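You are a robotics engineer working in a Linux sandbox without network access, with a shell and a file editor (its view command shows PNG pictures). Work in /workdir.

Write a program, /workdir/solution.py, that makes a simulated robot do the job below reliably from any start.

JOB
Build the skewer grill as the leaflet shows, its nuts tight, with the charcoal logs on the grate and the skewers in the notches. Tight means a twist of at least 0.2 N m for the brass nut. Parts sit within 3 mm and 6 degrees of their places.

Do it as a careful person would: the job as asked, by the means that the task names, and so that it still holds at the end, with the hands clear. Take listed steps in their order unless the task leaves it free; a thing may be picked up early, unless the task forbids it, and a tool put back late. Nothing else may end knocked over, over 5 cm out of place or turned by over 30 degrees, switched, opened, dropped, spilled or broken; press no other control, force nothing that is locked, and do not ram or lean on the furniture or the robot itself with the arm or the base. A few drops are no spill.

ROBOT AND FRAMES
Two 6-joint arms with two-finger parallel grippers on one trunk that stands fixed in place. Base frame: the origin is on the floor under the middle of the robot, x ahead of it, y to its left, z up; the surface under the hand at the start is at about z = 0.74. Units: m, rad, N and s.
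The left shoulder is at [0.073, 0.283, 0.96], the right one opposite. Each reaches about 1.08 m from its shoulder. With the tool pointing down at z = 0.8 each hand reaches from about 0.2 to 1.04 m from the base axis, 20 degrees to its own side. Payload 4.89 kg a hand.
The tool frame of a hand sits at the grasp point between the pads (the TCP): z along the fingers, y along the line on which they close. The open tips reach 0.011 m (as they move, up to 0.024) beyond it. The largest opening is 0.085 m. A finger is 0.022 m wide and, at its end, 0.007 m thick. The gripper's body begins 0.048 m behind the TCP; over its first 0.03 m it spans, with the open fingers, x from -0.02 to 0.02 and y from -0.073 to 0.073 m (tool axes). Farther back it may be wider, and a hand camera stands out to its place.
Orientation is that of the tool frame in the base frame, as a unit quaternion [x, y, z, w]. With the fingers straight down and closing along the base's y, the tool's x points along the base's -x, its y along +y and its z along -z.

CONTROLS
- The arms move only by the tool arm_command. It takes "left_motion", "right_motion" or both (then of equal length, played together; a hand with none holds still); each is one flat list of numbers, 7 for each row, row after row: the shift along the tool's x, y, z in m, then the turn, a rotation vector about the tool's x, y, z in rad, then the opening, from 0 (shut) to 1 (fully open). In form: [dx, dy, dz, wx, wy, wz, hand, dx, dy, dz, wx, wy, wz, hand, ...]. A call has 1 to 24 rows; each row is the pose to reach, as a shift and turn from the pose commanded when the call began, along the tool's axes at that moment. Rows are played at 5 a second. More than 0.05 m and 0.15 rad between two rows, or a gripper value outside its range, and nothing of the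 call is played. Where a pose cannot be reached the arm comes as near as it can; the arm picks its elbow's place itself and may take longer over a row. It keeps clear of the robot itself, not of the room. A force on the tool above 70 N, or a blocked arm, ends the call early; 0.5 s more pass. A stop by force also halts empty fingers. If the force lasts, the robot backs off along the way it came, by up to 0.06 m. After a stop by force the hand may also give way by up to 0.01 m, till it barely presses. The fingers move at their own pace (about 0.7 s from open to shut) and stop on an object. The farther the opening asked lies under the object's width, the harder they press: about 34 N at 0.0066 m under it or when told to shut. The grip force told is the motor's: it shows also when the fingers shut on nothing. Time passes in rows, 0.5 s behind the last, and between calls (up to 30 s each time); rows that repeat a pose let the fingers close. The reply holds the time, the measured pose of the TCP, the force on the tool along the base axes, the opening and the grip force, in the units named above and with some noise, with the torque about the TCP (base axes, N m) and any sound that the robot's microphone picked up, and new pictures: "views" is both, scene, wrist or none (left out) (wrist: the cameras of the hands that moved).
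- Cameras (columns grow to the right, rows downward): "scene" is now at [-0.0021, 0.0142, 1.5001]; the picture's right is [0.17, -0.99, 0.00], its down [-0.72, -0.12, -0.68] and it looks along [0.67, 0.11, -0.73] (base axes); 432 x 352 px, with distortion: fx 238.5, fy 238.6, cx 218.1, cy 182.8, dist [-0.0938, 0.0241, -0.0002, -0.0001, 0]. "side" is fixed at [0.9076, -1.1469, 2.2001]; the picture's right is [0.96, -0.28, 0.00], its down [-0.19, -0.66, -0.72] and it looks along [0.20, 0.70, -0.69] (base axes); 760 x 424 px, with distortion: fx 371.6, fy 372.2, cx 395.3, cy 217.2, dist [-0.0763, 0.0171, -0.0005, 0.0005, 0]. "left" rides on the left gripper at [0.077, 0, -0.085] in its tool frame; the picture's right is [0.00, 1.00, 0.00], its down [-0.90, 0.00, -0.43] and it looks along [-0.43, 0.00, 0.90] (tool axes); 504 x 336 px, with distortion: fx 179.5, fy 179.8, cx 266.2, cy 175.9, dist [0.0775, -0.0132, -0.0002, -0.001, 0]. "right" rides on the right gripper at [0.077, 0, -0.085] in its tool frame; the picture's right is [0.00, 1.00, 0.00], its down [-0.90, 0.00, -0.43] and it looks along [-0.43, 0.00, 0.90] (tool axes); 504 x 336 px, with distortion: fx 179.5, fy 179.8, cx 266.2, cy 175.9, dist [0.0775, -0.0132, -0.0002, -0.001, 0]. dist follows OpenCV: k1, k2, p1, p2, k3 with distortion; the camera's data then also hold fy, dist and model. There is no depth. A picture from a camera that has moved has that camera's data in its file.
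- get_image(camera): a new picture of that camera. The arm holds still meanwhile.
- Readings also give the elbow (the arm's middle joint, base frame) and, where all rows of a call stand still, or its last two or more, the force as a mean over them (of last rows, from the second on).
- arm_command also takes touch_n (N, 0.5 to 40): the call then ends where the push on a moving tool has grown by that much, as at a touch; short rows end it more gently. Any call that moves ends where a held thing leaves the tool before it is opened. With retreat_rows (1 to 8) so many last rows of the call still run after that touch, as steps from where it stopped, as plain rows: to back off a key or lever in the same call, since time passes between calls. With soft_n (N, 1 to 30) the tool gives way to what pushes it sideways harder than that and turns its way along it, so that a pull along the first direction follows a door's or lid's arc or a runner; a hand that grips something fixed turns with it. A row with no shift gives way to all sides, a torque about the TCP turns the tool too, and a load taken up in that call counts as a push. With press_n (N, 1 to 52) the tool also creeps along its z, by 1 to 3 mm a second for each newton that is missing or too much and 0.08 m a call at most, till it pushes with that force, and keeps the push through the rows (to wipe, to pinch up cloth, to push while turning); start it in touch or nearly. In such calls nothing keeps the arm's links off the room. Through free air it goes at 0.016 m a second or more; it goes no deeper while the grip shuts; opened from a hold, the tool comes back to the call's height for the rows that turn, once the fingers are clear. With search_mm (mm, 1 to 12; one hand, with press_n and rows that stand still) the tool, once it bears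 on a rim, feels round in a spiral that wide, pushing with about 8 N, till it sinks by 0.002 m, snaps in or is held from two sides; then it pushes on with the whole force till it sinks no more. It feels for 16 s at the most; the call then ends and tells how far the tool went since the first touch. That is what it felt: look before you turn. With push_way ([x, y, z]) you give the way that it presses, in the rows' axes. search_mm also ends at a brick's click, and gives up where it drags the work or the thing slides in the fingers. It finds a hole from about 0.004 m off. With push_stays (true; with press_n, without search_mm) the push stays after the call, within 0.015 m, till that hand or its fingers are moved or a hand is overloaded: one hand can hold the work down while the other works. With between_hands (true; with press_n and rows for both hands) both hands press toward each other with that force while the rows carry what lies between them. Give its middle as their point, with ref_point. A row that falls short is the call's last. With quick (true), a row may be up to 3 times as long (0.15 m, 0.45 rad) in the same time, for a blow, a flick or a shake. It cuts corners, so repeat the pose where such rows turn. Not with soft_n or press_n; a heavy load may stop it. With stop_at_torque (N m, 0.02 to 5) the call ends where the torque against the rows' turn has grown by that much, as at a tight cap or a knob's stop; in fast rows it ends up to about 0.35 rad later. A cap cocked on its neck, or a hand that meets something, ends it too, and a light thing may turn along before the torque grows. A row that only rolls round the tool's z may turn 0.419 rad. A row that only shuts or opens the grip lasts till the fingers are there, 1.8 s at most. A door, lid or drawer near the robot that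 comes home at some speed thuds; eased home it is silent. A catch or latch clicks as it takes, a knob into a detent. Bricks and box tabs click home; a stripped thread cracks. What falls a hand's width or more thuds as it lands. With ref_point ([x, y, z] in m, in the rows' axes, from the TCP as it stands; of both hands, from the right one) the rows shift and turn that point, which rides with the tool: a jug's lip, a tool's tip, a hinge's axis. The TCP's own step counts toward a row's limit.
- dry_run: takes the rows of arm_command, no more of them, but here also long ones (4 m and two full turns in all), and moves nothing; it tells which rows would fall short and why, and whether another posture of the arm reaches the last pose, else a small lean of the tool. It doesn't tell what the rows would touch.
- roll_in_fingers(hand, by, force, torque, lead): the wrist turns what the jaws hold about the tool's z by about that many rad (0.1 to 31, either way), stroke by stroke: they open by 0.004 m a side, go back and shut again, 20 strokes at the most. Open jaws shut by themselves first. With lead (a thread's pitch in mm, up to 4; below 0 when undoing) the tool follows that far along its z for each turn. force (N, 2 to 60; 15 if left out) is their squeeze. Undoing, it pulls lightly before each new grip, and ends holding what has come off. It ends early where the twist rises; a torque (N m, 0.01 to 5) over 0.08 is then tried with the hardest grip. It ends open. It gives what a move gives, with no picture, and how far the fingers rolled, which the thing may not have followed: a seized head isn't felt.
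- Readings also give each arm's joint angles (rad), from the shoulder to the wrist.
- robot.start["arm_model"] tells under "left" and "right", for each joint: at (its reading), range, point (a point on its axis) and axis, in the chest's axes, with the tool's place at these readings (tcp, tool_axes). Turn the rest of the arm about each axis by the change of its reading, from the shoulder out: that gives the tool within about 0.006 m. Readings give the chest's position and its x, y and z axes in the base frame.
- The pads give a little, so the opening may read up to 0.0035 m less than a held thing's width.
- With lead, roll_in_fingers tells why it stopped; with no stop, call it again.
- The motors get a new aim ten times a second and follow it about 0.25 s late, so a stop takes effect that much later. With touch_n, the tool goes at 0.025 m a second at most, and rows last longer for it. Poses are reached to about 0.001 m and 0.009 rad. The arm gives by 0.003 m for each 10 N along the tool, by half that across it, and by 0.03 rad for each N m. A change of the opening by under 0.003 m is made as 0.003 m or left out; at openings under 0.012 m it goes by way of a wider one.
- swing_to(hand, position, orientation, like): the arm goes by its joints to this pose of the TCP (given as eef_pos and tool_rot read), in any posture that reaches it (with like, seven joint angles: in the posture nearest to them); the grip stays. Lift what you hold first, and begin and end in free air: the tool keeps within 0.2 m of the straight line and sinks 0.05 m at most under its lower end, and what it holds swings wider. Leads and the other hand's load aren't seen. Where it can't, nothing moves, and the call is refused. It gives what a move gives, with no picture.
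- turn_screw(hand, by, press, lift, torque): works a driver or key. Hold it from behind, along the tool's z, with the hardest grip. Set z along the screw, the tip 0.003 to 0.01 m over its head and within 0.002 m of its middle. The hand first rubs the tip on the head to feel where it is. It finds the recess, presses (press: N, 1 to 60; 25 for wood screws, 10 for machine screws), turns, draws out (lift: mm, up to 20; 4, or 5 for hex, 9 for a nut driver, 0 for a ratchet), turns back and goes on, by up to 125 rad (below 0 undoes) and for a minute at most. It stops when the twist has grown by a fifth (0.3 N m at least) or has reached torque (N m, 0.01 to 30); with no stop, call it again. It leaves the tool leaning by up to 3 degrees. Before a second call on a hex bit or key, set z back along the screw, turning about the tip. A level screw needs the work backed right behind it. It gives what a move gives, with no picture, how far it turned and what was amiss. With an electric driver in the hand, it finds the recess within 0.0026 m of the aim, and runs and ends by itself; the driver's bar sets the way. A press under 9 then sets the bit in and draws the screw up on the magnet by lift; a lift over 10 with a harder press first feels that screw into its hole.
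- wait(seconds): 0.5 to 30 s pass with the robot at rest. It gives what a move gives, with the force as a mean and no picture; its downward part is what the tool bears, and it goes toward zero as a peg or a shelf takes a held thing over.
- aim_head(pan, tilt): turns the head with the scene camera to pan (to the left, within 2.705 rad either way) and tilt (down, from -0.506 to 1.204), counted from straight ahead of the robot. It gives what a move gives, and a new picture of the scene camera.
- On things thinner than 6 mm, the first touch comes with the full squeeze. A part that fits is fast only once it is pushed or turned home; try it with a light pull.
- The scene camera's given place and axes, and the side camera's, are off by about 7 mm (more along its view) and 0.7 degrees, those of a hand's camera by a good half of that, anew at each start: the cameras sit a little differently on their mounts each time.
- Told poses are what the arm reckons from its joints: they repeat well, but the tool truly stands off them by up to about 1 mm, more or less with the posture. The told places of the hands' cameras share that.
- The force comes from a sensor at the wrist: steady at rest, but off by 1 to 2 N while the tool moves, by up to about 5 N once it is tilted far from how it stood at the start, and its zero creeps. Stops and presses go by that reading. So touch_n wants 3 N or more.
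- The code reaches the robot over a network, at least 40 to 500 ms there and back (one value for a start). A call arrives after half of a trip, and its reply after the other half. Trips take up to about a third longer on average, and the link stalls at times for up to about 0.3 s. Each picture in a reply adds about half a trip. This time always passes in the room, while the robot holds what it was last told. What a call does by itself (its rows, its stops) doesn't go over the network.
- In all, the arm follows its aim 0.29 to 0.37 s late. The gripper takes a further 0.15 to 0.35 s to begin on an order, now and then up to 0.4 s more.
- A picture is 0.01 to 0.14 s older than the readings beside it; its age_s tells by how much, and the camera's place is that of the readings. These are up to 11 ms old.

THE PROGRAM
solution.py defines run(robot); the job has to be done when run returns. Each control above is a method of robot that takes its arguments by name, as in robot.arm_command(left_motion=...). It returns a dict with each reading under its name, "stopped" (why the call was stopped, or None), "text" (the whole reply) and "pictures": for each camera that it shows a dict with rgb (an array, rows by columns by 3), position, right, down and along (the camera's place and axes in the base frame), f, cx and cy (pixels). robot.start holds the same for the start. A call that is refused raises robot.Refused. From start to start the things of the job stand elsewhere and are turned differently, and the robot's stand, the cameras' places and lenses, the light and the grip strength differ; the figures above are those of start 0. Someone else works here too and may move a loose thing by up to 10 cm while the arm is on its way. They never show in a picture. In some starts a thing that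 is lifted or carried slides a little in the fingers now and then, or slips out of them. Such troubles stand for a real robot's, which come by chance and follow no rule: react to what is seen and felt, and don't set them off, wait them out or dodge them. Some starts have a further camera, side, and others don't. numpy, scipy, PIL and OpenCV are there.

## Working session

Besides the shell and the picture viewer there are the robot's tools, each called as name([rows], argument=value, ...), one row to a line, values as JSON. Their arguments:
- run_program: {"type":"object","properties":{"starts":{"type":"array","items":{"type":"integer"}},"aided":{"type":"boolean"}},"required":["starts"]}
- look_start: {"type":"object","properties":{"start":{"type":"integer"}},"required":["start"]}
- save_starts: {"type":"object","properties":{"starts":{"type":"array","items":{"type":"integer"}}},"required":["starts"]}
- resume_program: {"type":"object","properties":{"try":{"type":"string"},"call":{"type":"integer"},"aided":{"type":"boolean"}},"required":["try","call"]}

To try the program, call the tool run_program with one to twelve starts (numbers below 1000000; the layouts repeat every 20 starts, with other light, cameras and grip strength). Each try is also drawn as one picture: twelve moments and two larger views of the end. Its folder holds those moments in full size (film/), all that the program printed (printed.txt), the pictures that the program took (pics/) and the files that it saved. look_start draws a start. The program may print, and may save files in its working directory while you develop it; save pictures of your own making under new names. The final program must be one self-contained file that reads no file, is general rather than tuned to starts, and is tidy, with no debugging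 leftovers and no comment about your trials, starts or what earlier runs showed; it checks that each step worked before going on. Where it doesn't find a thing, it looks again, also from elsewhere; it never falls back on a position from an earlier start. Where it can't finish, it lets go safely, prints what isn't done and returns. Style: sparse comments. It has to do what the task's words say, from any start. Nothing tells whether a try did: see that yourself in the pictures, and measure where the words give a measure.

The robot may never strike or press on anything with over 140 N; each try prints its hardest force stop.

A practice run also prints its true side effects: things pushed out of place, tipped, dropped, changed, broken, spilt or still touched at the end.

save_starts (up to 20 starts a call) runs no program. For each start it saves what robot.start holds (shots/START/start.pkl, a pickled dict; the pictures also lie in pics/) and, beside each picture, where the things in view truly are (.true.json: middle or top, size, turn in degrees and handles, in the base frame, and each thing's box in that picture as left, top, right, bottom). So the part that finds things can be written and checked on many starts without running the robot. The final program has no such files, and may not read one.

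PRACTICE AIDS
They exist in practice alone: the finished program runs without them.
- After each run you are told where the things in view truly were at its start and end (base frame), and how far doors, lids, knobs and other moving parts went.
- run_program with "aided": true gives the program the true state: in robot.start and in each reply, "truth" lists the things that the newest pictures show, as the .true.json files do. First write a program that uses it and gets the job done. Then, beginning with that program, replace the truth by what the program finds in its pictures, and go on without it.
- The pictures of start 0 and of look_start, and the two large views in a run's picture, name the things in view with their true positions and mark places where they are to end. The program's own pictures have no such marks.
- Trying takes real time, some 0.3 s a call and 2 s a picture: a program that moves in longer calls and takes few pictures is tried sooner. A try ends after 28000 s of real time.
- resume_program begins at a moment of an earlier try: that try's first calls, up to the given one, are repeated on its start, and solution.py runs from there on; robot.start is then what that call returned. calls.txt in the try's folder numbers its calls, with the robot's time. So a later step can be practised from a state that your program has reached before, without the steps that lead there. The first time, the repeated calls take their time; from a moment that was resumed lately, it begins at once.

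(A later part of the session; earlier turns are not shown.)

```bash
cd /workdir && wc -l src/*.py && cat src/10_shapes.py src/20_views.py
```

```text
  283 src/10_shapes.py
  211 src/20_views.py
  170 src/30_find.py
  170 src/35_hunt.py
  164 src/40_arm.py
  133 src/45_grips.py
  695 src/50_job.py
 1826 total
"""Builds the skewer grill: grate, logs, bricks, rails, nuts and skewers, in the leaflet's order."""
import collections
import functools
import itertools

import cv2
import numpy as np
from scipy.linalg import block_diag
from scipy.spatial import ConvexHull
from scipy.spatial.transform import Rotation

MM = 0.001
TABLE = 0.74
QUARTER = np.pi / 2
X, Y, Z = np.eye(3)
DIRECTIONS = Rotation.random(300, random_state=0).apply(Z)


def pose(xyz=(0, 0, 0), yaw=0.0, pitch=0.0, roll=0.0):
    T = np.eye(4)
    T[:3, :3] = Rotation.from_euler('ZYX', [yaw, pitch, roll]).as_matrix()
    T[:3, 3] = xyz
    return T


def inv(T):
    out = np.eye(4)
    out[:3, :3] = T[:3, :3].T
    out[:3, 3] = -T[:3, 3] @ T[:3, :3]
    return out


def apply(T, points):
    return np.asarray(points) @ T[:3, :3].T + T[:3, 3]


def twist(x):
    T = np.eye(4)
    T[:3, :3] = Rotation.from_rotvec(x[3:]).as_matrix()
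    T[:3, 3] = x[:3]
    return T


def untwist(T):
    return np.r_[T[:3, 3], Rotation.from_matrix(T[:3, :3]).as_rotvec()]


def raised(T, dz):
    return pose((0, 0, dz)) @ T


def yaw_of(T):
    return np.arctan2(T[1, 0], T[0, 0])


def wrap(angle, period=2 * np.pi):
    return (angle + period / 2) % period - period / 2


def unit(v):
    return v / (np.linalg.norm(v, axis=-1, keepdims=True) + 1e-12)


def angle_between(a, b):
    return np.arccos(np.clip(a @ b, -1, 1))


def turning(a, b):
    """The shortest turn from one direction to another, as a rotation vector."""
    return unit(np.cross(a, b)) * angle_between(a, b) if a @ b > -0.9999 else np.pi * unit(np.cross(a, (0, 1, 0.01)))


def turn_about(point, rotvec):
    return pose(point) @ twist(np.r_[0, 0, 0, rotvec]) @ pose(-point)


def axes(origin, y, z):
    T = pose(origin)
    T[:3, :3] = np.transpose([np.cross(y, z), y, z])
    return T


# ---------------------------------------------------------------- shapes, in mm

def box(x, y, z):
    return np.array(list(itertools.product(x, y, z)), float)


def prism(radius, ends, sides=16, axis=2, phase=0.0):
    a = phase + np.arange(sides) * 2 * np.pi / sides
    points = np.array([(radius * np.cos(t), radius * np.sin(t), e) for t in a for e in ends])
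    return np.roll(points, axis + 1, axis=1)


def mirrored(solids, x=(1, -1), y=(1, -1)):
    return [s * (a, b, 1) for s in solids for a in x for b in y]


class Shape:
    """A union of convex solids, with points along the edges that a camera can see. A hole is a pose and a radius."""

    def __init__(self, solids, holes=(), step=2.5, useful=lambda points, tangents: True):
        self.solids = [s * MM for s in solids]
        self.hulls = hulls = [ConvexHull(s) for s in self.solids]
        faces = [np.unique(h.equations.round(7), axis=0) for h in hulls]
        most = max(map(len, faces))
        self.planes = np.array([f[np.arange(most) % len(f)] for f in faces])
        self.corners = np.vstack(self.solids)
        self.low, self.high = self.corners.min(0), self.corners.max(0)
        self.middle = (self.low + self.high) / 2
        self.radius = np.linalg.norm(self.corners - self.middle, axis=1).max()
        edges = np.array([e for h in hulls for e in self.edges_of(h, step * MM)])
        p, n1, n2 = edges[:, 0], edges[:, 2], edges[:, 3]
        cos = (n1 * n2).sum(1, keepdims=True)
        for way in (unit(n1 + n2), unit(n1 - n2 * cos) - 0.1 * n2, unit(n2 - n1 * cos) - 0.1 * n1):
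            edges[self.depth(p + 0.2 * MM * way) > 0, 1] = 0
        spokes = [(T @ pose(yaw=t), radius) for T, radius in holes for t in np.arange(16) * np.pi / 8]
        rims = [[apply(T, (radius, 0, 0)) * MM, T[:3, 1], T[:3, 2], T[:3, 2]] for T, radius in spokes]
        smooth, hole = np.r_[cos[:, 0] > 0.8, np.zeros(len(rims), bool)], np.arange(len(edges) + len(rims)) >= len(edges)
        edges = np.concatenate([edges, np.reshape(rims, (-1, 4, 3))])
        keep = edges[:, 1].any(1) & useful(edges[:, 0] / MM, edges[:, 1])
        self.points, self.tangents, self.n1, self.n2 = edges[keep].transpose(1, 0, 2)
        self.smooth, self.hole = smooth[keep], hole[keep]
        self.area, volume = sum(h.area for h in hulls), np.array([h.volume for h in hulls])
        random = np.random.default_rng(0)
        self.inner = np.array([random.dirichlet(np.full(len(self.solids[k]), 1.5 / len(self.solids[k]))) @ self.solids[k] * 0.9
                               + self.solids[k].mean(0) * 0.1 for k in random.choice(len(hulls), 150, p=volume / volume.sum())])

    @staticmethod
    def edges_of(hull, step):
        for i, corners in enumerate(hull.simplices):
            for k, j in enumerate(hull.neighbors[i]):
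                n1, n2 = hull.equations[i, :3], hull.equations[j, :3]
                if j > i and n1 @ n2 < 0.9999:
                    a, b = hull.points[np.delete(corners, k)]
                    count = max(1, round(np.linalg.norm(b - a) / step))
                    for t in (np.arange(count) + 0.5) / count:
                        yield a + (b - a) * t, unit(b - a), n1, n2

    def skin(self):
        """Points spread evenly over the surface, their normals, and which of them can be seen from each of the DIRECTIONS."""
        triangles = np.concatenate([h.points[h.simplices] for h in self.hulls])
        normals = np.concatenate([h.equations[:, :3] for h in self.hulls])
        areas = np.cumsum(np.linalg.norm(np.cross(*(triangles[:, 1:] - triangles[:, :1]).transpose(1, 0, 2)), axis=1))
        chosen = np.searchsorted(areas, (np.arange(2400) + 0.5) / 2400 * areas[-1])
        points = np.einsum('nk,nkj->nj', np.random.default_rng(0).dirichlet((1, 1, 1), 2400), triangles[chosen])
        outside = self.depth(points + 0.2 * MM * normals[chosen]) < 0
        points, normals = points[outside], normals[chosen][outside]
        bare = [~self.hides(way * 0.5, points + 0.2 * MM * normals) | (normals @ way < 0.1) for way in DIRECTIONS]
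        return points.astype(np.float32), normals.astype(np.float32), np.array(bare)

    def depth(self, points):
        """How far each point lies inside; below zero for points outside."""
        return -(self.planes[..., :3] @ points.T + self.planes[..., 3:]).max(1).min(0)

    def lowest(self, T):
        return apply(T, self.corners)[:, 2].min()

    def hides(self, eye, points, margin=0.0):
        planes = self.planes.astype(np.float32)
        rays = (points - eye).astype(np.float32)
        slope = planes[..., :3] @ rays.T
        t = (margin - planes[..., :3] @ eye - planes[..., 3]).astype(np.float32)[..., None] / np.where(slope == 0, 1e-9, slope)
        enter = np.where(slope < 0, t, 0).max(1)
        leave = np.where(slope >= 0, t, 1).min(1)
        return (enter < np.minimum(leave, 1) - 1e-4).any(0)


BOARD, FLOOR, KERB, POST, STUD = 8.0, 29.0, 37.0, 89.0, 106.0
STUD_U, STUD_V = 135.2, 58.0
NOTCHES = (-69, -23, 23, 69)


def frame_shape():
    u0, u1, v0, v1, up = 122.8, 147.5, 45.6, 70.4, (FLOOR, POST)
    corner = [box((u0, u1), (v0, v1), up), prism(3, (POST, STUD)) + (STUD_U, STUD_V, 0),
              box((u0 - 8, u0), (v0, v0 + 2), up), box((u0 - 8, u0), (v1 - 2, v1), up),
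              box((u0, u0 + 2), (v0 - 8, v0), up), box((u1 - 2, u1), (v0 - 8, v0), up)]
    side = [box((-4, 4), (v0, v1), up), box((-12, 12), (v0, v0 + 2), up), box((-12, 12), (v1 - 2, v1), up),
            box((-117.5, 117.5), (31, 33.8), (FLOOR, KERB))]
    end = [box((114.6, 117.5), (-31, 31), (FLOOR, KERB))]
    plate = box((-u1, u1), (-v1, v1), (FLOOR - 4, FLOOR))
    return Shape([plate] + mirrored(corner) + mirrored(side, x=(1,)) + mirrored(end, y=(1,)), step=3)


def grate_shape():
    bars = [box((u - 2.85, u + 2.85), (-24, 24), (10, 18)) for u in np.linspace(-109.65, 109.65, 17)]
    return Shape(mirrored([box((-112.5, 112.5), (24, 29), (0, 18))], x=(1,)) + bars, step=4)


def brick_shape(length):
    corner = np.array([(length / 2 - 1.5 + 1.5 * np.cos(t), 7.5 + 1.5 * np.sin(t), z) for t in np.linspace(0, QUARTER, 4) for z in (0, 60)])
    return Shape([np.vstack(mirrored([corner]))])


def rail_shape():
    fin = (-2.05, 2.05)
    teeth = [(-92, -86.5, -77.5, -71.5)] + [(u - 20.5, u - 14.5, u + 14.5, u + 20.5) for u in (-46, 0, 46)] + [(71.5, 77.5, 86.5, 92)]
    solids = [np.vstack([box((a, d), fin, (12,)), box((b, c), fin, (22,))]) for a, b, c, d in teeth]
    solids += [box((-148, 148), (-11, 11), (0, 5)), box((-92, 92), fin, (5, 12))]
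    return Shape(solids, holes=[(pose((s * STUD_U, 0, 5)), 3.9) for s in (1, -1)])


def skewer_shape():
    """The point lies toward +x. The food turns and squashes, so only its edges across the stick count."""
    def turned(*rings):
        return np.vstack([prism(radius, ends, 12, 0) for radius, ends in rings]) + (0, 0, 11)

    meat = [turned((6.5, (u - 10, u + 10)), (9.8, (u - 8.5, u + 8.5)), (11, (u - 5, u + 5))) for u in (-28.5, 0, 28.5)]
    pepper = [turned((9.8, (u - 3, u + 3)), (11, (u - 1.5, u + 1.5))) for u in (-14.25, 14.25)]
    return Shape([turned((2, (-100, 88)), (0.4, (100,)))] + meat + pepper,
                 useful=lambda p, t: (abs(p[:, 0]) > 40) | (abs(t[:, 0]) < 0.1) & (np.hypot(p[:, 1], p[:, 2] - 11) < 10))


def log_shape():
    return Shape([prism(16.1, (-30, 30), 6, 0) + (0, 0, 14)], holes=[(pose((30 * s, 0, 14), pitch=s * QUARTER), 4.9) for s in (1, -1)])


def nut_shape():
    return Shape([prism(12.5, (4, 14.2), 24), prism(6.5, (0, 4), 16)], holes=[(pose((0, 0, 14.2)), 3.3), (pose(pitch=np.pi), 3.3)])


SHAPES = {
    'leaflet': Shape([np.vstack([box((-210, 210), (0, 1), (5,)), box((-210, 210), (152, 153), (268,))])], step=10),
    'board': Shape([box((-113, 113), (-113, 113), (0, BOARD))], step=6),
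    'frame': frame_shape(),
    'grate': grate_shape(),
    'log': log_shape(),
    'long brick': brick_shape(116),
    'short brick': brick_shape(89),
    'rail': rail_shape(),
    'nut': nut_shape(),
    'skewer': skewer_shape(),
}


def fan(first, second, count, arc=2 * np.pi):
    return [first * np.cos(a) + second * np.sin(a) for a in np.arange(count) * arc / count]


# How a part can lie: which of its directions point up, how many regrips that is from upright,
# and from what tilt it settles there by itself.
BRICK_RESTS = [((Z, -Z), 0, 0), ((X, -X), 1, 0), ((Y, -Y), 2, 0)]
RESTS = {
    'grate': [((Z,), 0, 0.85), ((X, -X, Y, -Y), 1, 0), ((-Z,), 2, 0)],
    'log': [(fan(Z, Y, 6), 0, 0.3), ((X, -X), 1, 0)],
    'long brick': BRICK_RESTS,
    'short brick': BRICK_RESTS,
    'rail': [((Z,), 0, 0.9), ([s * Y * np.sin(2.06) + Z * np.cos(2.06) for s in (1, -1)], 1, 0)],
    'nut': [((Z,), 0, 0.4), (fan(X, Y, 24), 1, 0.2), ((-Z,), 2, 0)],
    'skewer': [(fan(Z, Y, 72), 0, 0.3)],
}


class Thing:
    def __init__(self, kind, T):
        self.kind, self.shape, self.T = kind, SHAPES[kind], T

    @property
    def middle(self):
        return apply(self.T, self.shape.middle)

    @property
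    def bottom(self):
        return self.shape.lowest(self.T)

    @property
    def top(self):
        return apply(self.T, self.shape.corners)[:, 2].max()

    @property
    def upright(self):
        return self.T[2, 2] > np.cos(0.04)

    def footprint(self):
        corners = apply(self.T, box(*zip(self.shape.low, self.shape.high)))
        return cv2.convexHull(corners[:, :2].astype(np.float32))[:, 0]

    def right_axes(self):
        """Of the axes that describe the same solid, takes the most upright."""
        up = max(RESTS[self.kind][0][0], key=lambda up: up @ self.T[2, :3])
        self.T = self.T @ turn_about(self.shape.middle, turning(Z, up))


# ---------------------------------------------------------------- the gripper, in its tool frame

STROKE = 0.0852


def tip_reach(opening):
    return 0.011 + np.sqrt(0.0575 ** 2 - (opening / 2 - 0.0057) ** 2) - 0.044


def finger_solids(opening):
    h, tip = opening / 2 / MM, tip_reach(opening) / MM
    pad = box((-11, 11), (h, h + 7), (tip - 38, tip))
    back = np.vstack([box((-11, 11), (h + 2, h + 7.5), (tip - 4,)), box((-13.5, 13.5), (h + 2, h + 12.5), (tip - 12, tip - 44))])
    link = np.vstack([box((-20, 20), (h + 4, h + 14), (tip - 38,)), box((-20, 20), (h - 2, h + 33), (tip - 50,)),
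                      box((-20, 20), (5, 73), (-90,)), box((-14, 14), (64 + h / 5,), (-70,))])
    return mirrored([pad, back, link], x=(1,))


PALM = [box((-30, 30), (-38, 38), (-95, -56)), prism(39, (-200, -90), 12)]
HOUSINGS = [box((63, 99), (-21, 21), (-124, -80)), box((-60, -30), (-25, 25), (-130, -78))]


# ---------------------------------------------------------------- pictures

class Camera:
    """A hand camera: its told place on the tool, and how it truly sits against that."""

    def __init__(self, mount):
        self.mount, self.error = mount, np.eye(4)
        self.blue = None


class View:
    def __init__(self, camera, picture, tool, opening):
        self.camera, self.tool, self.opening = camera, tool, opening
        self.told = tool @ camera.mount
        self.rgb = np.asarray(picture['rgb'], np.uint8)
        self.focal = np.array([picture['f'], picture.get('fy', picture['f'])])
        self.centre = np.array([picture['cx'], picture['cy']])
        self.dist = np.asarray(picture.get('dist', np.zeros(5)), float)
        self.size = np.array(self.rgb.shape[1::-1])
        self.free = np.zeros(self.rgb.shape[:2], np.uint8)
        self.free[3:-3, 3:-3] = 1
        for solid in finger_solids(opening) + PALM[:1]:
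            outline = self.outline(apply(tool, solid * MM))
            cv2.fillConvexPoly(self.free, outline, 0)
            cv2.polylines(self.free, [outline], True, 0, 7)

    @property
    def T(self):
        return self.told @ self.camera.error

    def project(self, points):
        c = apply(inv(self.T), points)
        xy = c[..., :2] / np.maximum(c[..., 2:], 1e-3)
        x, y, r2 = xy[..., 0], xy[..., 1], (xy ** 2).sum(-1)
        k1, k2, p1, p2, k3 = self.dist
        r2 = np.minimum(r2, 3.5)
        gain = 1 + r2 * (k1 + r2 * (k2 + r2 * k3))
        near = r2 < 3.5
        bent = np.stack([x * gain + near * (2 * p1 * x * y + p2 * (r2 + 2 * x * x)),
                         y * gain + near * (2 * p2 * x * y + p1 * (r2 + 2 * y * y))], -1)
        return np.clip(bent * self.focal + self.centre, -5000, 5000)

    def outline(self, corners):
        steps = np.linspace(0, 1, 5)[:, None, None, None]
        points = (corners[:, None] * steps + corners[None] * (1 - steps)).reshape(-1, 3)
        points = points[apply(inv(self.T), points)[:, 2] > 0.004]
        if len(points) < 3:
            return np.full((1, 1, 2), -100, np.int32)
        return cv2.convexHull(self.project(points).round().astype(np.int32))

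    def shows(self, pixels):
        at = np.clip(pixels.round().astype(int), 0, self.size - 1)
        return self.free[at[..., 1], at[..., 0]] > 0


@functools.lru_cache(12)
def gradient_of(view):
    image = cv2.GaussianBlur(np.sqrt(view.rgb.astype(np.float32) + 25), (0, 0), 0.6)
    return [cv2.Sobel(image, -1, *d, ksize=3, scale=1 / 8) for d in ((1, 0), (0, 1))]


def camera_pose(picture):
    u, _, v = np.linalg.svd(np.array([picture['right'], picture['down'], picture['along']], float).T)
    T = pose(picture['position'])
    T[:3, :3] = u @ v
    return T


def sample(image, pixels, how=cv2.INTER_LINEAR):
    pixels = pixels.astype(np.float32)
    return cv2.remap(image, pixels[..., 0], pixels[..., 1], how, borderMode=cv2.BORDER_REPLICATE)


def hidden_from(eye, points, things, own=None):
    hidden, rays = np.zeros(len(points), bool), points - eye
    for thing in things:
        to = thing.middle - eye
        along = np.clip(rays @ to / (rays ** 2).sum(1), 0, 1)
        close = ~hidden & (np.linalg.norm(rays * along[:, None] - to, axis=1) < thing.shape.radius + 0.004)
        if close.any():
            back = inv(thing.T)
            hidden[close] = thing.shape.hides(apply(back, eye), apply(back, points[close]), -0.1 * MM if thing is own else 0.3 * MM)
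    return hidden


def unhidden(view, points, things, own=None):
    seen = view.shows(view.project(points))
    seen[seen] = ~hidden_from(view.T[:3, 3], points[seen], things, own)
    return seen


# ---------------------------------------------------------------- fitting shapes to the edges in pictures

def leeway(x=0.01, y=0.01, z=0.01, roll=1e-5, pitch=1e-5, yaw=1e-5, about=np.eye(4)):
    """How far a fit may shift a thing (mm) and turn it, by axes given in its own: an information matrix."""
    S = block_diag(about[:3, :3], about[:3, :3]) * (x * MM, y * MM, z * MM, roll, pitch, yaw)
    S[:3, 3:] = np.cross(about[:3, 3], S[3:, 3:].T).T
    return np.linalg.inv(S @ S.T)


def level_leeway(thing, z=0.01):
    return leeway(50, 50, z, yaw=1, about=inv(thing.T) @ pose(thing.middle))


ON_TABLE = leeway(50, 50, yaw=1)
ON_MOUNT = leeway(6, 6, 8, 0.01, 0.01, 0.01)

# How far from the model's edges the picture is searched, round by round: pixels.
FINE, ROUGH, WIDE = (3, 3, 2, 2, 1.5, 1, 1, 1), (5, 4, 3, 2, 2, 1.5, 1, 1), (8, 6, 5, 4, 3, 3, 2, 2, 1.5, 1, 1, 1)


class Edges:
    """The edge points of one thing that one view should show."""

    def __init__(self, thing, view, gradient, others):
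        self.thing, self.view, self.gradient = thing, view, gradient
        shape = thing.shape
        toward = apply(inv(thing.T), view.T[:3, 3]) - shape.points
        f1, f2 = (shape.n1 * toward).sum(1) > 0, (shape.n2 * toward).sum(1) > 0
        index = np.flatnonzero((f1 != f2) | (f1 & f2 & ~shape.smooth))
        index = index[unhidden(view, apply(thing.T, shape.points[index]), others, thing)]
        self.points, self.tangents, self.rim = shape.points[index], shape.tangents[index], ((f1 != f2) | shape.hole)[index]

    def measure(self, reach):
        T = self.thing.T
        return nearest_edges(self.view, self.gradient, apply(T, self.points), self.tangents @ T[:3, :3].T, reach)


def nearest_edges(view, gradient, points, tangents, reach):
    """Per point: its place, pixels per metre of shift, pixels to the edge found, and a weight."""
    at = view.project(points)
    J = (view.project(points[:, None] + np.eye(3) * 1e-5) - at[:, None]) / 1e-5
    tangent = np.einsum('nij,ni->nj', J, tangents)
    normal = unit(tangent)[:, ::-1] * (1, -1)
    steps = np.arange(-2 * reach - 1, 2 * reach + 1.1, 0.5)
    pixels = at[:, None] + normal[:, None] * steps[:, None]
    strength = across(gradient, pixels, normal[:, None])
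    a, b, c = strength[:, :-2], strength[:, 1:-1], strength[:, 2:]
    score = (b >= a) * (b > c) * np.sqrt(b) * np.exp(-0.5 * (steps[1:-1] / reach) ** 2) * view.shows(pixels[:, 1:-1])
    best = np.arange(len(at)), score.argmax(1)
    a, b, c = a[best], b[best], c[best]
    offset = steps[1:-1][best[1]] + 0.25 * (a - c) / np.minimum(a - 2 * b + c, -1e-6)
    weight = (score[best] > 0) * b ** 2 / (b ** 2 + 0.6 ** 2) * np.minimum(np.linalg.norm(tangent, axis=1) * 0.0025, 1.5)
    return points, np.einsum('nij,nj->ni', J, normal), offset * (weight > 0), weight


def across(gradient, pixels, normal):
    gx, gy = (sample(g, pixels, cv2.INTER_CUBIC) for g in gradient)
    return np.linalg.norm(gx * normal[..., :1] + gy * normal[..., 1:], axis=-1)


def fit(things, views, others=(), slack=ON_TABLE, reaches=FINE, cameras=(), riders=()):
    """Moves the things, and the cameras named, till their edges lie on those of the pictures. Riders go with the first thing."""
    movers = [*things, *cameras]
    began = [t.T for t in things]
    seats = {rider: inv(things[0].T) @ rider.T for rider in riders}
    prior = block_diag(*[slack] * len(things), *[ON_MOUNT] * len(cameras))
    scene = [*things] + [t for t in others if t not in things]
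    gradients = [gradient_of(v) for v in views]
    for turn, reach in enumerate(reaches):
        if turn % 4 == 0:
            sets = [Edges(t, v, g, scene) for t in (*things, *riders) for v, g in zip(views, gradients)]
            sets = [e for e in sets if len(e.points) > 3]
        rows = []
        for e in sets:
            points, g, offset, weight = e.measure(reach)
            weight = weight * np.where(e.rim, 1, 0.5) * np.where(points[:, 2] < TABLE + 0.002, 0.3, 1)
            mover = things[0] if e.thing in seats else e.thing
            blocks = [(mover, mover.T, 1)] + [(e.view.camera, e.view.T, -1)] * (e.view.camera in cameras)
            J = np.hstack([s * np.hstack([g @ T[:3, :3], np.cross(points - T[:3, 3], g) @ T[:3, :3]]) for _, T, s in blocks])
            rows.append((np.concatenate([6 * movers.index(m) + np.arange(6) for m, _, _ in blocks]), J, offset, weight))
        drift = np.concatenate([untwist(inv(T) @ t.T) for t, T in zip(things, began)] + [untwist(c.error) for c in cameras])
        step = np.zeros(len(prior))
        for _ in range(4):
            H, b = prior.copy(), -prior @ drift
            for index, J, offset, weight in rows:
                w = weight / (1 + ((offset - J @ step[index]) / (0.4 * reach)) ** 2)
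                H[np.ix_(index, index)] += (J.T * w) @ J
                b[index] += (J.T * w) @ offset
            step = np.linalg.solve(H, b)
        for mover, x in zip(movers, step.reshape(-1, 6)):
            if mover in things:
                mover.T = mover.T @ twist(x)
            else:
                mover.error = mover.error @ twist(x)
        for rider, seat in seats.items():
            rider.T = things[0].T @ seat
```

```bash
cd /workdir && cat src/30_find.py src/35_hunt.py
```

```text
# ---------------------------------------------------------------- finding things by colour

BLUE, DARK, GREY, BEIGE, RED, MEAT, BRASS, GREEN, UNSEEN = range(9)

# Class, then mean and spread of ln(R/G), ln(G/B) and ln(brightness), all counted from the table's colour.
COLOURS = [(BLUE, (0.0, 0.0, -0.2), (0.055, 0.05, 0.5)), (DARK, (0.2, 0.15, -0.95), (0.05, 0.05, 0.3)),
           (GREY, (0.22, 0.21, 0.15), (0.05, 0.05, 0.35)), (BEIGE, (0.31, 0.4, 0.0), (0.05, 0.055, 0.45)),
           (BEIGE, (0.23, 0.32, 0.45), (0.05, 0.045, 0.12)), (RED, (0.72, 0.43, -0.3), (0.08, 0.07, 0.5)),
           (MEAT, (0.5, 0.53, 0.0), (0.07, 0.07, 0.4)), (BRASS, (0.38, 0.9, 0.0), (0.08, 0.17, 0.5)),
           (GREEN, (0.05, 0.65, -0.3), (0.1, 0.2, 0.5))]

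# Classes of a thing's colour, height of the plan in which it is looked for, and its length and width there.
LOOKS = {'frame': ((DARK,), 28, 295, 141), 'grate': ((DARK, GREY, BEIGE), 12, 225, 58), 'log': ((DARK,), 20, 60, 28),
         'long brick': ((BEIGE,), 57, 116, 18), 'short brick': ((RED,), 57, 89, 18), 'rail': ((GREY, DARK), 5, 296, 22),
         'nut': ((BRASS,), 12, 22, 22), 'skewer': ((MEAT, GREEN), 20, 78, 22), 'leaflet': ((GREY,), 5, 420, 40),
         'board': ((GREY, BEIGE, MEAT, GREEN), 8, 226, 226)}
# The evidence from which a thing counts as found, where that isn't 0.5.
SURE = {'leaflet': 0.4, 'frame': 0.4, 'board': 0.4, 'long brick': 0.65, 'short brick': 0.6, 'grate': 0.55, 'rail': 0.55}
CELL = 2.5 * MM
WORKTOP = (0.2, 1.25, -0.85, 0.9)


def labels(view):
    if not hasattr(view, 'labels'):
        image = cv2.GaussianBlur(view.rgb.astype(np.float32), (0, 0), 0.7) + 8
        bluish = (image[..., 2] > 1.12 * image[..., 0]) & (image[..., 1] > 1.06 * image[..., 0]) & (image[..., 2] > 80) & (view.free > 0)
        if bluish.mean() > 0.08 or view.camera.blue is None:
            view.camera.blue = np.median(image[bluish], axis=0) if bluish.any() else np.array([115, 140, 170])
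        r, g, b = np.log(image / view.camera.blue).astype(np.float32).transpose(2, 0, 1)
        features = np.stack([r - g, g - b, (r + g + b) / 3], -1)
        cost = [(((features - np.float32(mean)) / np.float32(spread)) ** 2).sum(-1) for _, mean, spread in COLOURS]
        view.labels = np.array([c[0] for c in COLOURS], np.uint8)[np.argmin(cost, axis=0)]
        view.labels[view.free == 0] = UNSEEN
    return view.labels


def plan_view(views, classes, z, area):
    """For each cell of a level plane, the share of the views that show these classes there."""
    x0, x1, y0, y1 = area
    rows, cols = int((x1 - x0) / CELL / 4) + 1, int((y1 - y0) / CELL / 4) + 1
    i, j = np.mgrid[:rows, :cols] * 4 + 1.5
    points = np.stack([x0 + i * CELL, y0 + j * CELL, np.full(i.shape, z)], -1)
    value, trust = np.zeros(9, np.float32), np.full(9, 0.5, np.float32)
    value[list(classes)] = trust[list(classes)] = trust[BLUE] = 1
    trust[UNSEEN] = 0
    total, weight = 0, 0.02
    for view in views:
        pixels, steep = (cv2.resize(a.astype(np.float32), None, fx=4, fy=4)
                         for a in (view.project(points), unit(view.T[:3, 3] - points)[..., 2] ** 3))
        seen = sample(labels(view), pixels, cv2.INTER_NEAREST)
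        total, weight = total + value[seen] * steep, weight + trust[seen] * steep
    return total / weight


def table_outline(views):
    blue = cv2.morphologyEx((plan_view(views, (BLUE,), TABLE, WORKTOP) > 0.6).astype(np.uint8), cv2.MORPH_OPEN, np.ones((9, 9)))
    _, parts, stats, _ = cv2.connectedComponentsWithStats(blue)
    cells = np.argwhere(np.isin(parts, 1 + np.flatnonzero(stats[1:, 4] > 0.2 * stats[1:, 4].max(initial=0))))
    return (cv2.boxPoints(cv2.minAreaRect(cells.astype(np.float32))) * CELL + WORKTOP[::2]).astype(np.float32)


def proposals(kind, views, area, count, allowed):
    """The likeliest places of an upright thing on the table: rectangles of its colour with none around them."""
    classes, height, length, width = LOOKS[kind]
    plan = plan_view(views, classes, TABLE + height * MM, area)
    a, b = length * MM / CELL / 2, width * MM / CELL / 2
    size = int(np.hypot(a, b)) + 7
    i, j = np.mgrid[-size:size + 1, -size:size + 1]
    best, turn = np.full(plan.shape, -1, np.float32), np.zeros(plan.shape)
    for yaw in np.arange(0, np.pi * (2 if kind == 'leaflet' else 1), min(0.25, 2.5 / a)):
        u, v = i * np.cos(yaw) + j * np.sin(yaw), j * np.cos(yaw) - i * np.sin(yaw)
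        out = np.maximum(abs(u) - a, abs(v) - b)
        inside, ring = out < -0.3, (out > 0.8) & (out < 5)
        sides, ends = ring & (abs(u) < a) & ((v < 0) | (kind != 'leaflet')), ring & (abs(v) < b)
        kernel = inside / inside.sum() - 0.7 * sides / sides.sum() - 0.3 * ends / ends.sum()
        score = cv2.filter2D(plan, -1, kernel.astype(np.float32), borderType=cv2.BORDER_CONSTANT)
        turn[score > best] = yaw
        best = np.maximum(best, score)
    found = []
    i, j = np.indices(best.shape)
    best[~allowed(np.stack([area[0] + i * CELL, area[2] + j * CELL], -1))] = -1
    for _ in range(count):
        at = np.unravel_index(best.argmax(), best.shape)
        if best[at] < 0.25:
            break
        yaw = turn[at]
        T = pose((area[0] + at[0] * CELL, area[2] + at[1] * CELL, TABLE), yaw)
        found.append(Thing(kind, T @ pose((0, -0.02 * (kind == 'leaflet'), 0))))
        u, v = (i - at[0]) * np.cos(yaw) + (j - at[1]) * np.sin(yaw), (j - at[1]) * np.cos(yaw) - (i - at[0]) * np.sin(yaw)
        best[(abs(u) < 1.6 * a) & (abs(v) < 1.6 * b)] = -1
    return found


def within(outline, xy, margin=0.0):
    """Whether points lie inside a convex outline, by at least the margin."""
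    inward = unit(np.roll(outline, -1, 0) - outline)[:, ::-1] * (-1, 1)
    inward *= np.sign(inward[0] @ (outline.mean(0) - outline[0]))
    return (xy @ inward.T - (outline * inward).sum(1)).min(-1) > margin


def evidence(things, views, others):
    """How well the pictures bear things out where they are believed to be: 0 to 1, or None if they are out of sight."""
    colours, edges = [], []
    for view, thing in itertools.product(views, things):
        rest, classes, eye = [t for t in others if t is not thing], LOOKS[thing.kind][0], view.T[:3, 3]
        points = apply(thing.T, thing.shape.inner)
        points = points[unhidden(view, points, rest)]
        e = Edges(thing, view, gradient_of(view), rest + [thing])
        if len(points) > 10 and e.rim.sum() > 5:
            colours.append(np.isin(sample(labels(view), view.project(points)[None], cv2.INTER_NEAREST)[0], classes))
            points, _, offset, weight = e.measure(1.5)
            alike = hidden_from(eye, points + 0.2 * unit(points - eye), [t for t in rest if LOOKS[t.kind][0] == classes])
            edges.append(np.maximum((abs(offset) < 1.2) & (weight > 0.15), 0.5 * alike)[e.rim])
    return min(1, 0.15 + np.concatenate(colours).mean()) * np.concatenate(edges).mean() if colours else None


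def settle(thing, views, others, slack, reaches=FINE):
    fit([thing], views, others, slack, reaches)
    return evidence([thing], views, others)


def nearest_views(views, thing):
    return sorted(views, key=lambda v: np.linalg.norm(v.T[:3, 3] - thing.middle))[:10]


def guesses(kind, count, views, known, table, area=WORKTOP):
    """Rough places on the table or the board where things of a kind seem to lie, apart from those known."""
    def allowed(xy):
        free = within(table, xy, 0.06 if kind in ('leaflet', 'board') else 0.003)
        for thing in known:
            if thing.kind != 'board' or kind == 'board':
                free &= ~within(thing.footprint(), xy, -0.12 if (thing.kind, kind) == ('leaflet', 'board') else -0.005)
        return free

    found = proposals(kind, views, area, count, allowed)
    for thing, board in itertools.product(found, [t for t in known if t.kind == 'board']):
        thing.T = raised(thing.T, BOARD * MM * within(board.footprint(), thing.middle[:2]))
    return found


def confirmed(found, count, views, known, table):
    """The best of the guesses that the pictures bear out."""
    scores = {t: settle(t, nearest_views(views, t), known, ON_TABLE, ROUGH) or 0 for t in found}
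    note('    confirmed', [(t.kind, *(t.middle * 1000).round().astype(int).tolist(), round(float(s), 2)) for t, s in scores.items() if s > 0.3])  #DBG
    kept = []
    for thing in sorted(found, key=lambda t: -scores[t]):
        if (scores[thing] > SURE.get(thing.kind, 0.5) and within(table, thing.middle[:2])
                and not any(within(t.footprint(), thing.middle[:2], -0.003) for t in kept)):
            kept.append(thing)
    return kept[:count]


def find_point(skewer, views, others):
    """Turns a skewer's axes end for end where the pictures show that its stick tapers at the other end."""
    along, aside = np.meshgrid(np.r_[77:87, 94:102], np.arange(-6, 6.1, 0.5))
    tapers = {1: [], -1: []}
    for view, end in itertools.product(views, tapers):
        points = apply(skewer.T, np.stack([end * along, aside, np.full(along.shape, 11)], -1) * MM)
        if unhidden(view, points[::12, ::17].reshape(-1, 3), [t for t in others if t is not skewer]).all():
            red, _, blue = sample(view.rgb, view.project(points)).astype(float).transpose(2, 0, 1)
            wood = (red - blue) - (red - blue)[[0, -1]].mean(0)
            shaft, tip = wood[:, :10].sum(), wood[:, 10:].sum()
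            if shaft > 1000:
                tapers[end].append((np.clip(tip / shaft, 0, 1), np.linalg.norm(view.T[:3, 3] - points[0, 0]) ** -2))
    ahead, behind = (np.average([0.5] + [t for t, _ in seen], weights=[0.1] + [w for _, w in seen]) for seen in tapers.values())
    note('    point', ahead, behind, len(tapers[1]), len(tapers[-1]))  #DBG
    if ahead > behind:
        skewer.T = skewer.T @ pose(yaw=np.pi)


# ---------------------------------------------------------------- finding a part that may lie any way up

TONES = {'table': {BLUE: 1}, 'frame': {DARK: 0.95, GREEN: 0.05}, 'board': {GREY: 0.95, BEIGE: 0.1}, 'log': {DARK: 1},
         'grate': {GREY: 0.45, BEIGE: 0.5, DARK: 0.05, GREEN: 0.02}, 'long brick': {BEIGE: 1}, 'short brick': {RED: 1},
         'rail': {GREY: 0.85, DARK: 0.12, BEIGE: 0.03}, 'nut': {BRASS: 0.75, GREEN: 0.15, BEIGE: 0.08},
         'skewer': {MEAT: 0.5, BEIGE: 0.25, GREEN: 0.1, BRASS: 0.05}}
# Rolls about a part's length that leave its outline much the same.
LIKENESSES = {'grate': (0, np.pi), 'nut': (0, np.pi), 'log': (0, np.pi / 6), 'rail': np.arange(6) * np.pi / 3}
SHELVES = (0, BOARD, FLOOR, FLOOR + 18, POST, POST + 5)
FOCAL, CENTRE = 120, np.array([170, 115])
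RAYS = np.stack([*np.meshgrid(*(np.arange(-c, c + 1) / FOCAL for c in CENTRE)), np.ones(2 * CENTRE[::-1] + 1)], -1).astype(np.float32)


def tones(kind):
    """How likely each class of colour is on a kind of thing; anything may show on unknown ground."""
    return np.array([0.03 + TONES[kind].get(tone, 0) if kind in TONES else 1 for tone in range(UNSEEN + 1)], np.float32)


class Surprise:
    """A view without its distortion: where its colours speak for a kind of part rather than for the things known."""

    def __init__(self, view, kind, known, table):
        self.T = view.T
        world = RAYS @ self.T[:3, :3].T
        self.depth = (TABLE - self.T[2, 3]) / np.minimum(world[..., 2], -0.05)
        behind = np.where(within(table, self.T[:2, 3] + world[..., :2] * self.depth[..., None], 0.015), len(known), -1)
        for number, thing in enumerate(known):
            behind[self.paint(thing, self.depth)] = number
        seen = sample(labels(view), view.project(apply(self.T, RAYS)), cv2.INTER_NEAREST)
        expected = np.array([tones(k) for k in [t.kind for t in known] + ['table', None]])[behind, seen]
        gain = np.clip(np.log(tones(kind)[seen] / cv2.dilate(expected, np.ones((3, 3)))) / 2.5, -1, 1) * (seen != UNSEEN)
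        self.gain = cv2.GaussianBlur(gain, (0, 0), 0.7)

    def paint(self, thing, depth):
        """Enters a thing in a picture of depths. Tells which rays now end on it."""
        T, covered = inv(self.T) @ thing.T, np.zeros(depth.shape, bool)
        for solid, planes in zip(thing.shape.solids, thing.shape.planes):
            corners = apply(T, solid)
            pixels = corners[:, :2] / np.maximum(corners[:, 2:], 0.01) * FOCAL + CENTRE
            (x0, y0), (x1, y1) = np.clip([pixels.min(0), pixels.max(0) + 2], 0, 2 * CENTRE + 1).astype(int)
            planes = (planes @ inv(T)).astype(np.float32)
            slope = RAYS[y0:y1, x0:x1] @ planes[:, :3].T
            t = -planes[:, 3] / np.where(slope == 0, 1e-9, slope)
            enter, leave = np.where(slope < 0, t, 0).max(-1), np.where(slope >= 0, t, 9).min(-1)
            hit = enter < np.minimum(leave, depth[y0:y1, x0:x1])
            depth[y0:y1, x0:x1][hit] = enter[hit]
            covered[y0:y1, x0:x1] |= hit
        return covered

    def at(self, points):
        """For points in the camera's axes: the gain, and whether a known thing hides them."""
        z = np.maximum(points[..., 2], 0.02)
        x, y = (np.clip(points[..., k] / z * FOCAL + CENTRE[k] + 0.5, 0, 2 * CENTRE[k]).astype(np.int32) for k in (0, 1))
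        hidden = z > self.depth[y, x] + 0.002
        return self.gain[y, x] * ~hidden, hidden

    def sources(self, count, random):
        """Points along the rays that the known things leave unexplained."""
        odds = np.maximum(self.gain.ravel().astype(float) - 0.15, 1e-9)
        rays = random.choice(len(odds), count, p=odds / odds.sum())
        depth = self.depth.ravel()[rays] - 0.16 * random.random(count) ** 2
        return apply(self.T, RAYS.reshape(-1, 3)[rays] * depth[:, None])


def worth(shape, poses, surprises, some):
    """How much of what is unexplained a shape would explain in each pose: 1 at best, for one that shows its mean outline."""
    points, normals, bare = shape.skin
    points, normals, bare = points[some], normals[some], bare[:, some]
    total, buried, ideal = 0, True, 0
    for surprise in surprises:
        T = (inv(surprise.T) @ poses).astype(np.float32)
        seen = points @ T[:, :3, :3].transpose(0, 2, 1) + T[:, None, :3, 3]
        eyes = -np.einsum('nij,ni->nj', T[:, :3, :3], T[:, :3, 3])
        facing = np.maximum(eyes @ normals.T - (points * normals).sum(1), 0) * bare[(eyes @ DIRECTIONS.T).argmax(1)]
        gain, hidden = surprise.at(seen)
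        total = total + (gain * facing / np.maximum(seen[..., 2], 0.05) ** 3).mean(1)
        buried = buried & hidden
        ideal += 0.25 / (surprise.T[2, 3] - TABLE) ** 2
    return total / ideal - 0.5 * buried.mean(1)


def explained(part, surprises):
    """As worth, but from the part's exact outline."""
    total = sum(s.gain[s.paint(part, s.depth + 0.002)].sum() for s in surprises)
    return total / sum(part.shape.area / 4 * (FOCAL / (s.T[2, 3] - TABLE)) ** 2 for s in surprises)


def swarm(kind, surprises, allowed):
    """Rough poses of a stray part: random tries, of which the best are shaken ever more gently."""
    shape, random = SHAPES[kind], np.random.default_rng(0)
    spots = np.vstack([surprise.sources(8000, random) for surprise in surprises])
    spots = spots[allowed(spots[:, :2])]
    spots = spots[np.argsort(-sum(s.at(apply(inv(s.T), spots))[0] for s in surprises))[:1 + len(spots) // 4]]
    if not len(spots):
        return []
    count = 8000
    ups = [group[random.integers(len(group))] for group, _, _ in RESTS[kind] for _ in range(12)]
    turns = (Rotation.from_rotvec(random.normal(size=(count, 3)) * random.choice((0.02, 0.25, 0.8), (count, 1)) * (1, 1, 0))
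             * Rotation.from_rotvec(random.random((count, 1)) * 2 * np.pi * Z)
             * Rotation.from_rotvec(random.choice([turning(up, Z) for up in ups], count)))
    poses = np.tile(np.eye(4), (count, 1, 1))
    poses[:, :3, :3], poses[:, :3, 3] = turns.as_matrix(), random.choice(spots, count) - turns.apply(random.choice(shape.inner, count))
    levers = np.array([np.hypot(*np.delete(shape.high - shape.middle, k)) for k in range(3)])

    def rated(poses, stride):
        some = slice(random.integers(stride), None, stride)
        return np.concatenate([worth(shape, poses[k:k + 500], surprises, some) for k in range(0, len(poses), 500)])

    scores = rated(poses, 12)
    for kept, step in zip(np.geomspace(250, 30, 40).astype(int), np.geomspace(0.012, 0.0015, 40)):
        best = np.argsort(-scores)[:kept]
        shake = random.normal(size=(kept, 12, 6)) * step * random.choice((0, 0.4, 1.3), (kept, 12, 6))
        shake[:, 0] = 0
        moves = np.tile(np.eye(4), (kept, 12, 1, 1))
        moves[..., :3, :3] = Rotation.from_rotvec((shake[..., 3:] / levers).reshape(-1, 3)).as_matrix().reshape(kept, 12, 3, 3)
        moves[..., :3, 3] = shake[..., :3] + shape.middle - moves[..., :3, :3] @ shape.middle
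        tries = poses[best, None] @ moves
        scores = rated(tries.reshape(-1, 4, 4), 1 + kept // 20).reshape(kept, 12)
        poses, scores = tries[np.arange(kept), scores.argmax(1)], scores.max(1)
    distinct = []
    for T in poses[np.argsort(-scores)]:
        if all(shape.depth(apply(inv(other) @ T, shape.corners)).min() < -0.005 for other in distinct):
            distinct.append(T)
    return distinct[:4]


def at_rest(part):
    """The part in each of the ways of lying level that are near its pose."""
    for ups, _, _ in RESTS[part.kind]:
        up = max((part.T[:3, :3] @ up for up in ups), key=lambda up: up[2])
        if up[2] > np.cos(1.1):
            yield Thing(part.kind, turn_about(part.middle, turning(up, Z)) @ part.T)


def hunt(kind, views, known, table, allowed):
    """The stray part of a kind that the pictures show best, or None."""
    surprises = [Surprise(view, kind, known, table) for view in views]
    shape, found = SHAPES[kind], []

    def rate(part, slack, bonus):
        shown = settle(part, nearest_views(views, part), known, slack, ROUGH) or 0
        gain = explained(part, surprises)
        gap, height = clearance(shape, part.T, known), part.bottom - TABLE
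        amiss = max(-gap, -height, gap * (height > 0.0005 or not bonus))
        part.right_axes()
        found.append((shown + gain + bonus - np.clip(40 * (amiss - 0.001), 0, 0.5), shown, gain, part))

    def rate_near(rough):
        part = Thing(kind, rough)
        rate(part, leeway(10, 10, 10, 0.3, 0.3, 0.3, pose(shape.middle)), 0)
        for level in at_rest(part):
            steps = [TABLE + shelf * MM - level.bottom for shelf in SHELVES]
            for step in [step for step in steps if abs(step) < 0.012]:
                rate(Thing(kind, raised(level.T, step)), level_leeway(level), 0.17)
            rate(level, level_leeway(level, 10), 0.05)

    rolls, random = [turn_about(shape.middle, roll * X) for roll in LIKENESSES.get(kind, (0,))], np.random.default_rng(0)
    for rough, roll in itertools.product(swarm(kind, surprises, allowed), rolls):
        rate_near(rough @ roll)
    for _ in range(20 if found else 0):
        found.sort(key=lambda entry: -entry[0])
        if found[0][2] < 0:
            break
        shake = random.normal(size=6) * (0.008, 0.005, 0.005, 0.3, 0.03, 0.03)
        rate_near(found[random.integers(3) % len(found)][3].T @ twist(shake) @ rolls[random.integers(len(rolls))])
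    found.sort(key=lambda entry: -entry[0])
    for score, shown, gain, part in found[:globals().get("SHOWN", 3)]: note('    hunt', kind, part.middle * 1000, 'up', part.T[2, :3] * 100, 'yaw', np.degrees(yaw_of(part.T)), score, shown, gain)  #DBG
    return next((part for score, shown, gain, part in found if shown > 0.45 and gain > 0.05 and score > 0.65 and allowed(part.middle[:2])), None)
```

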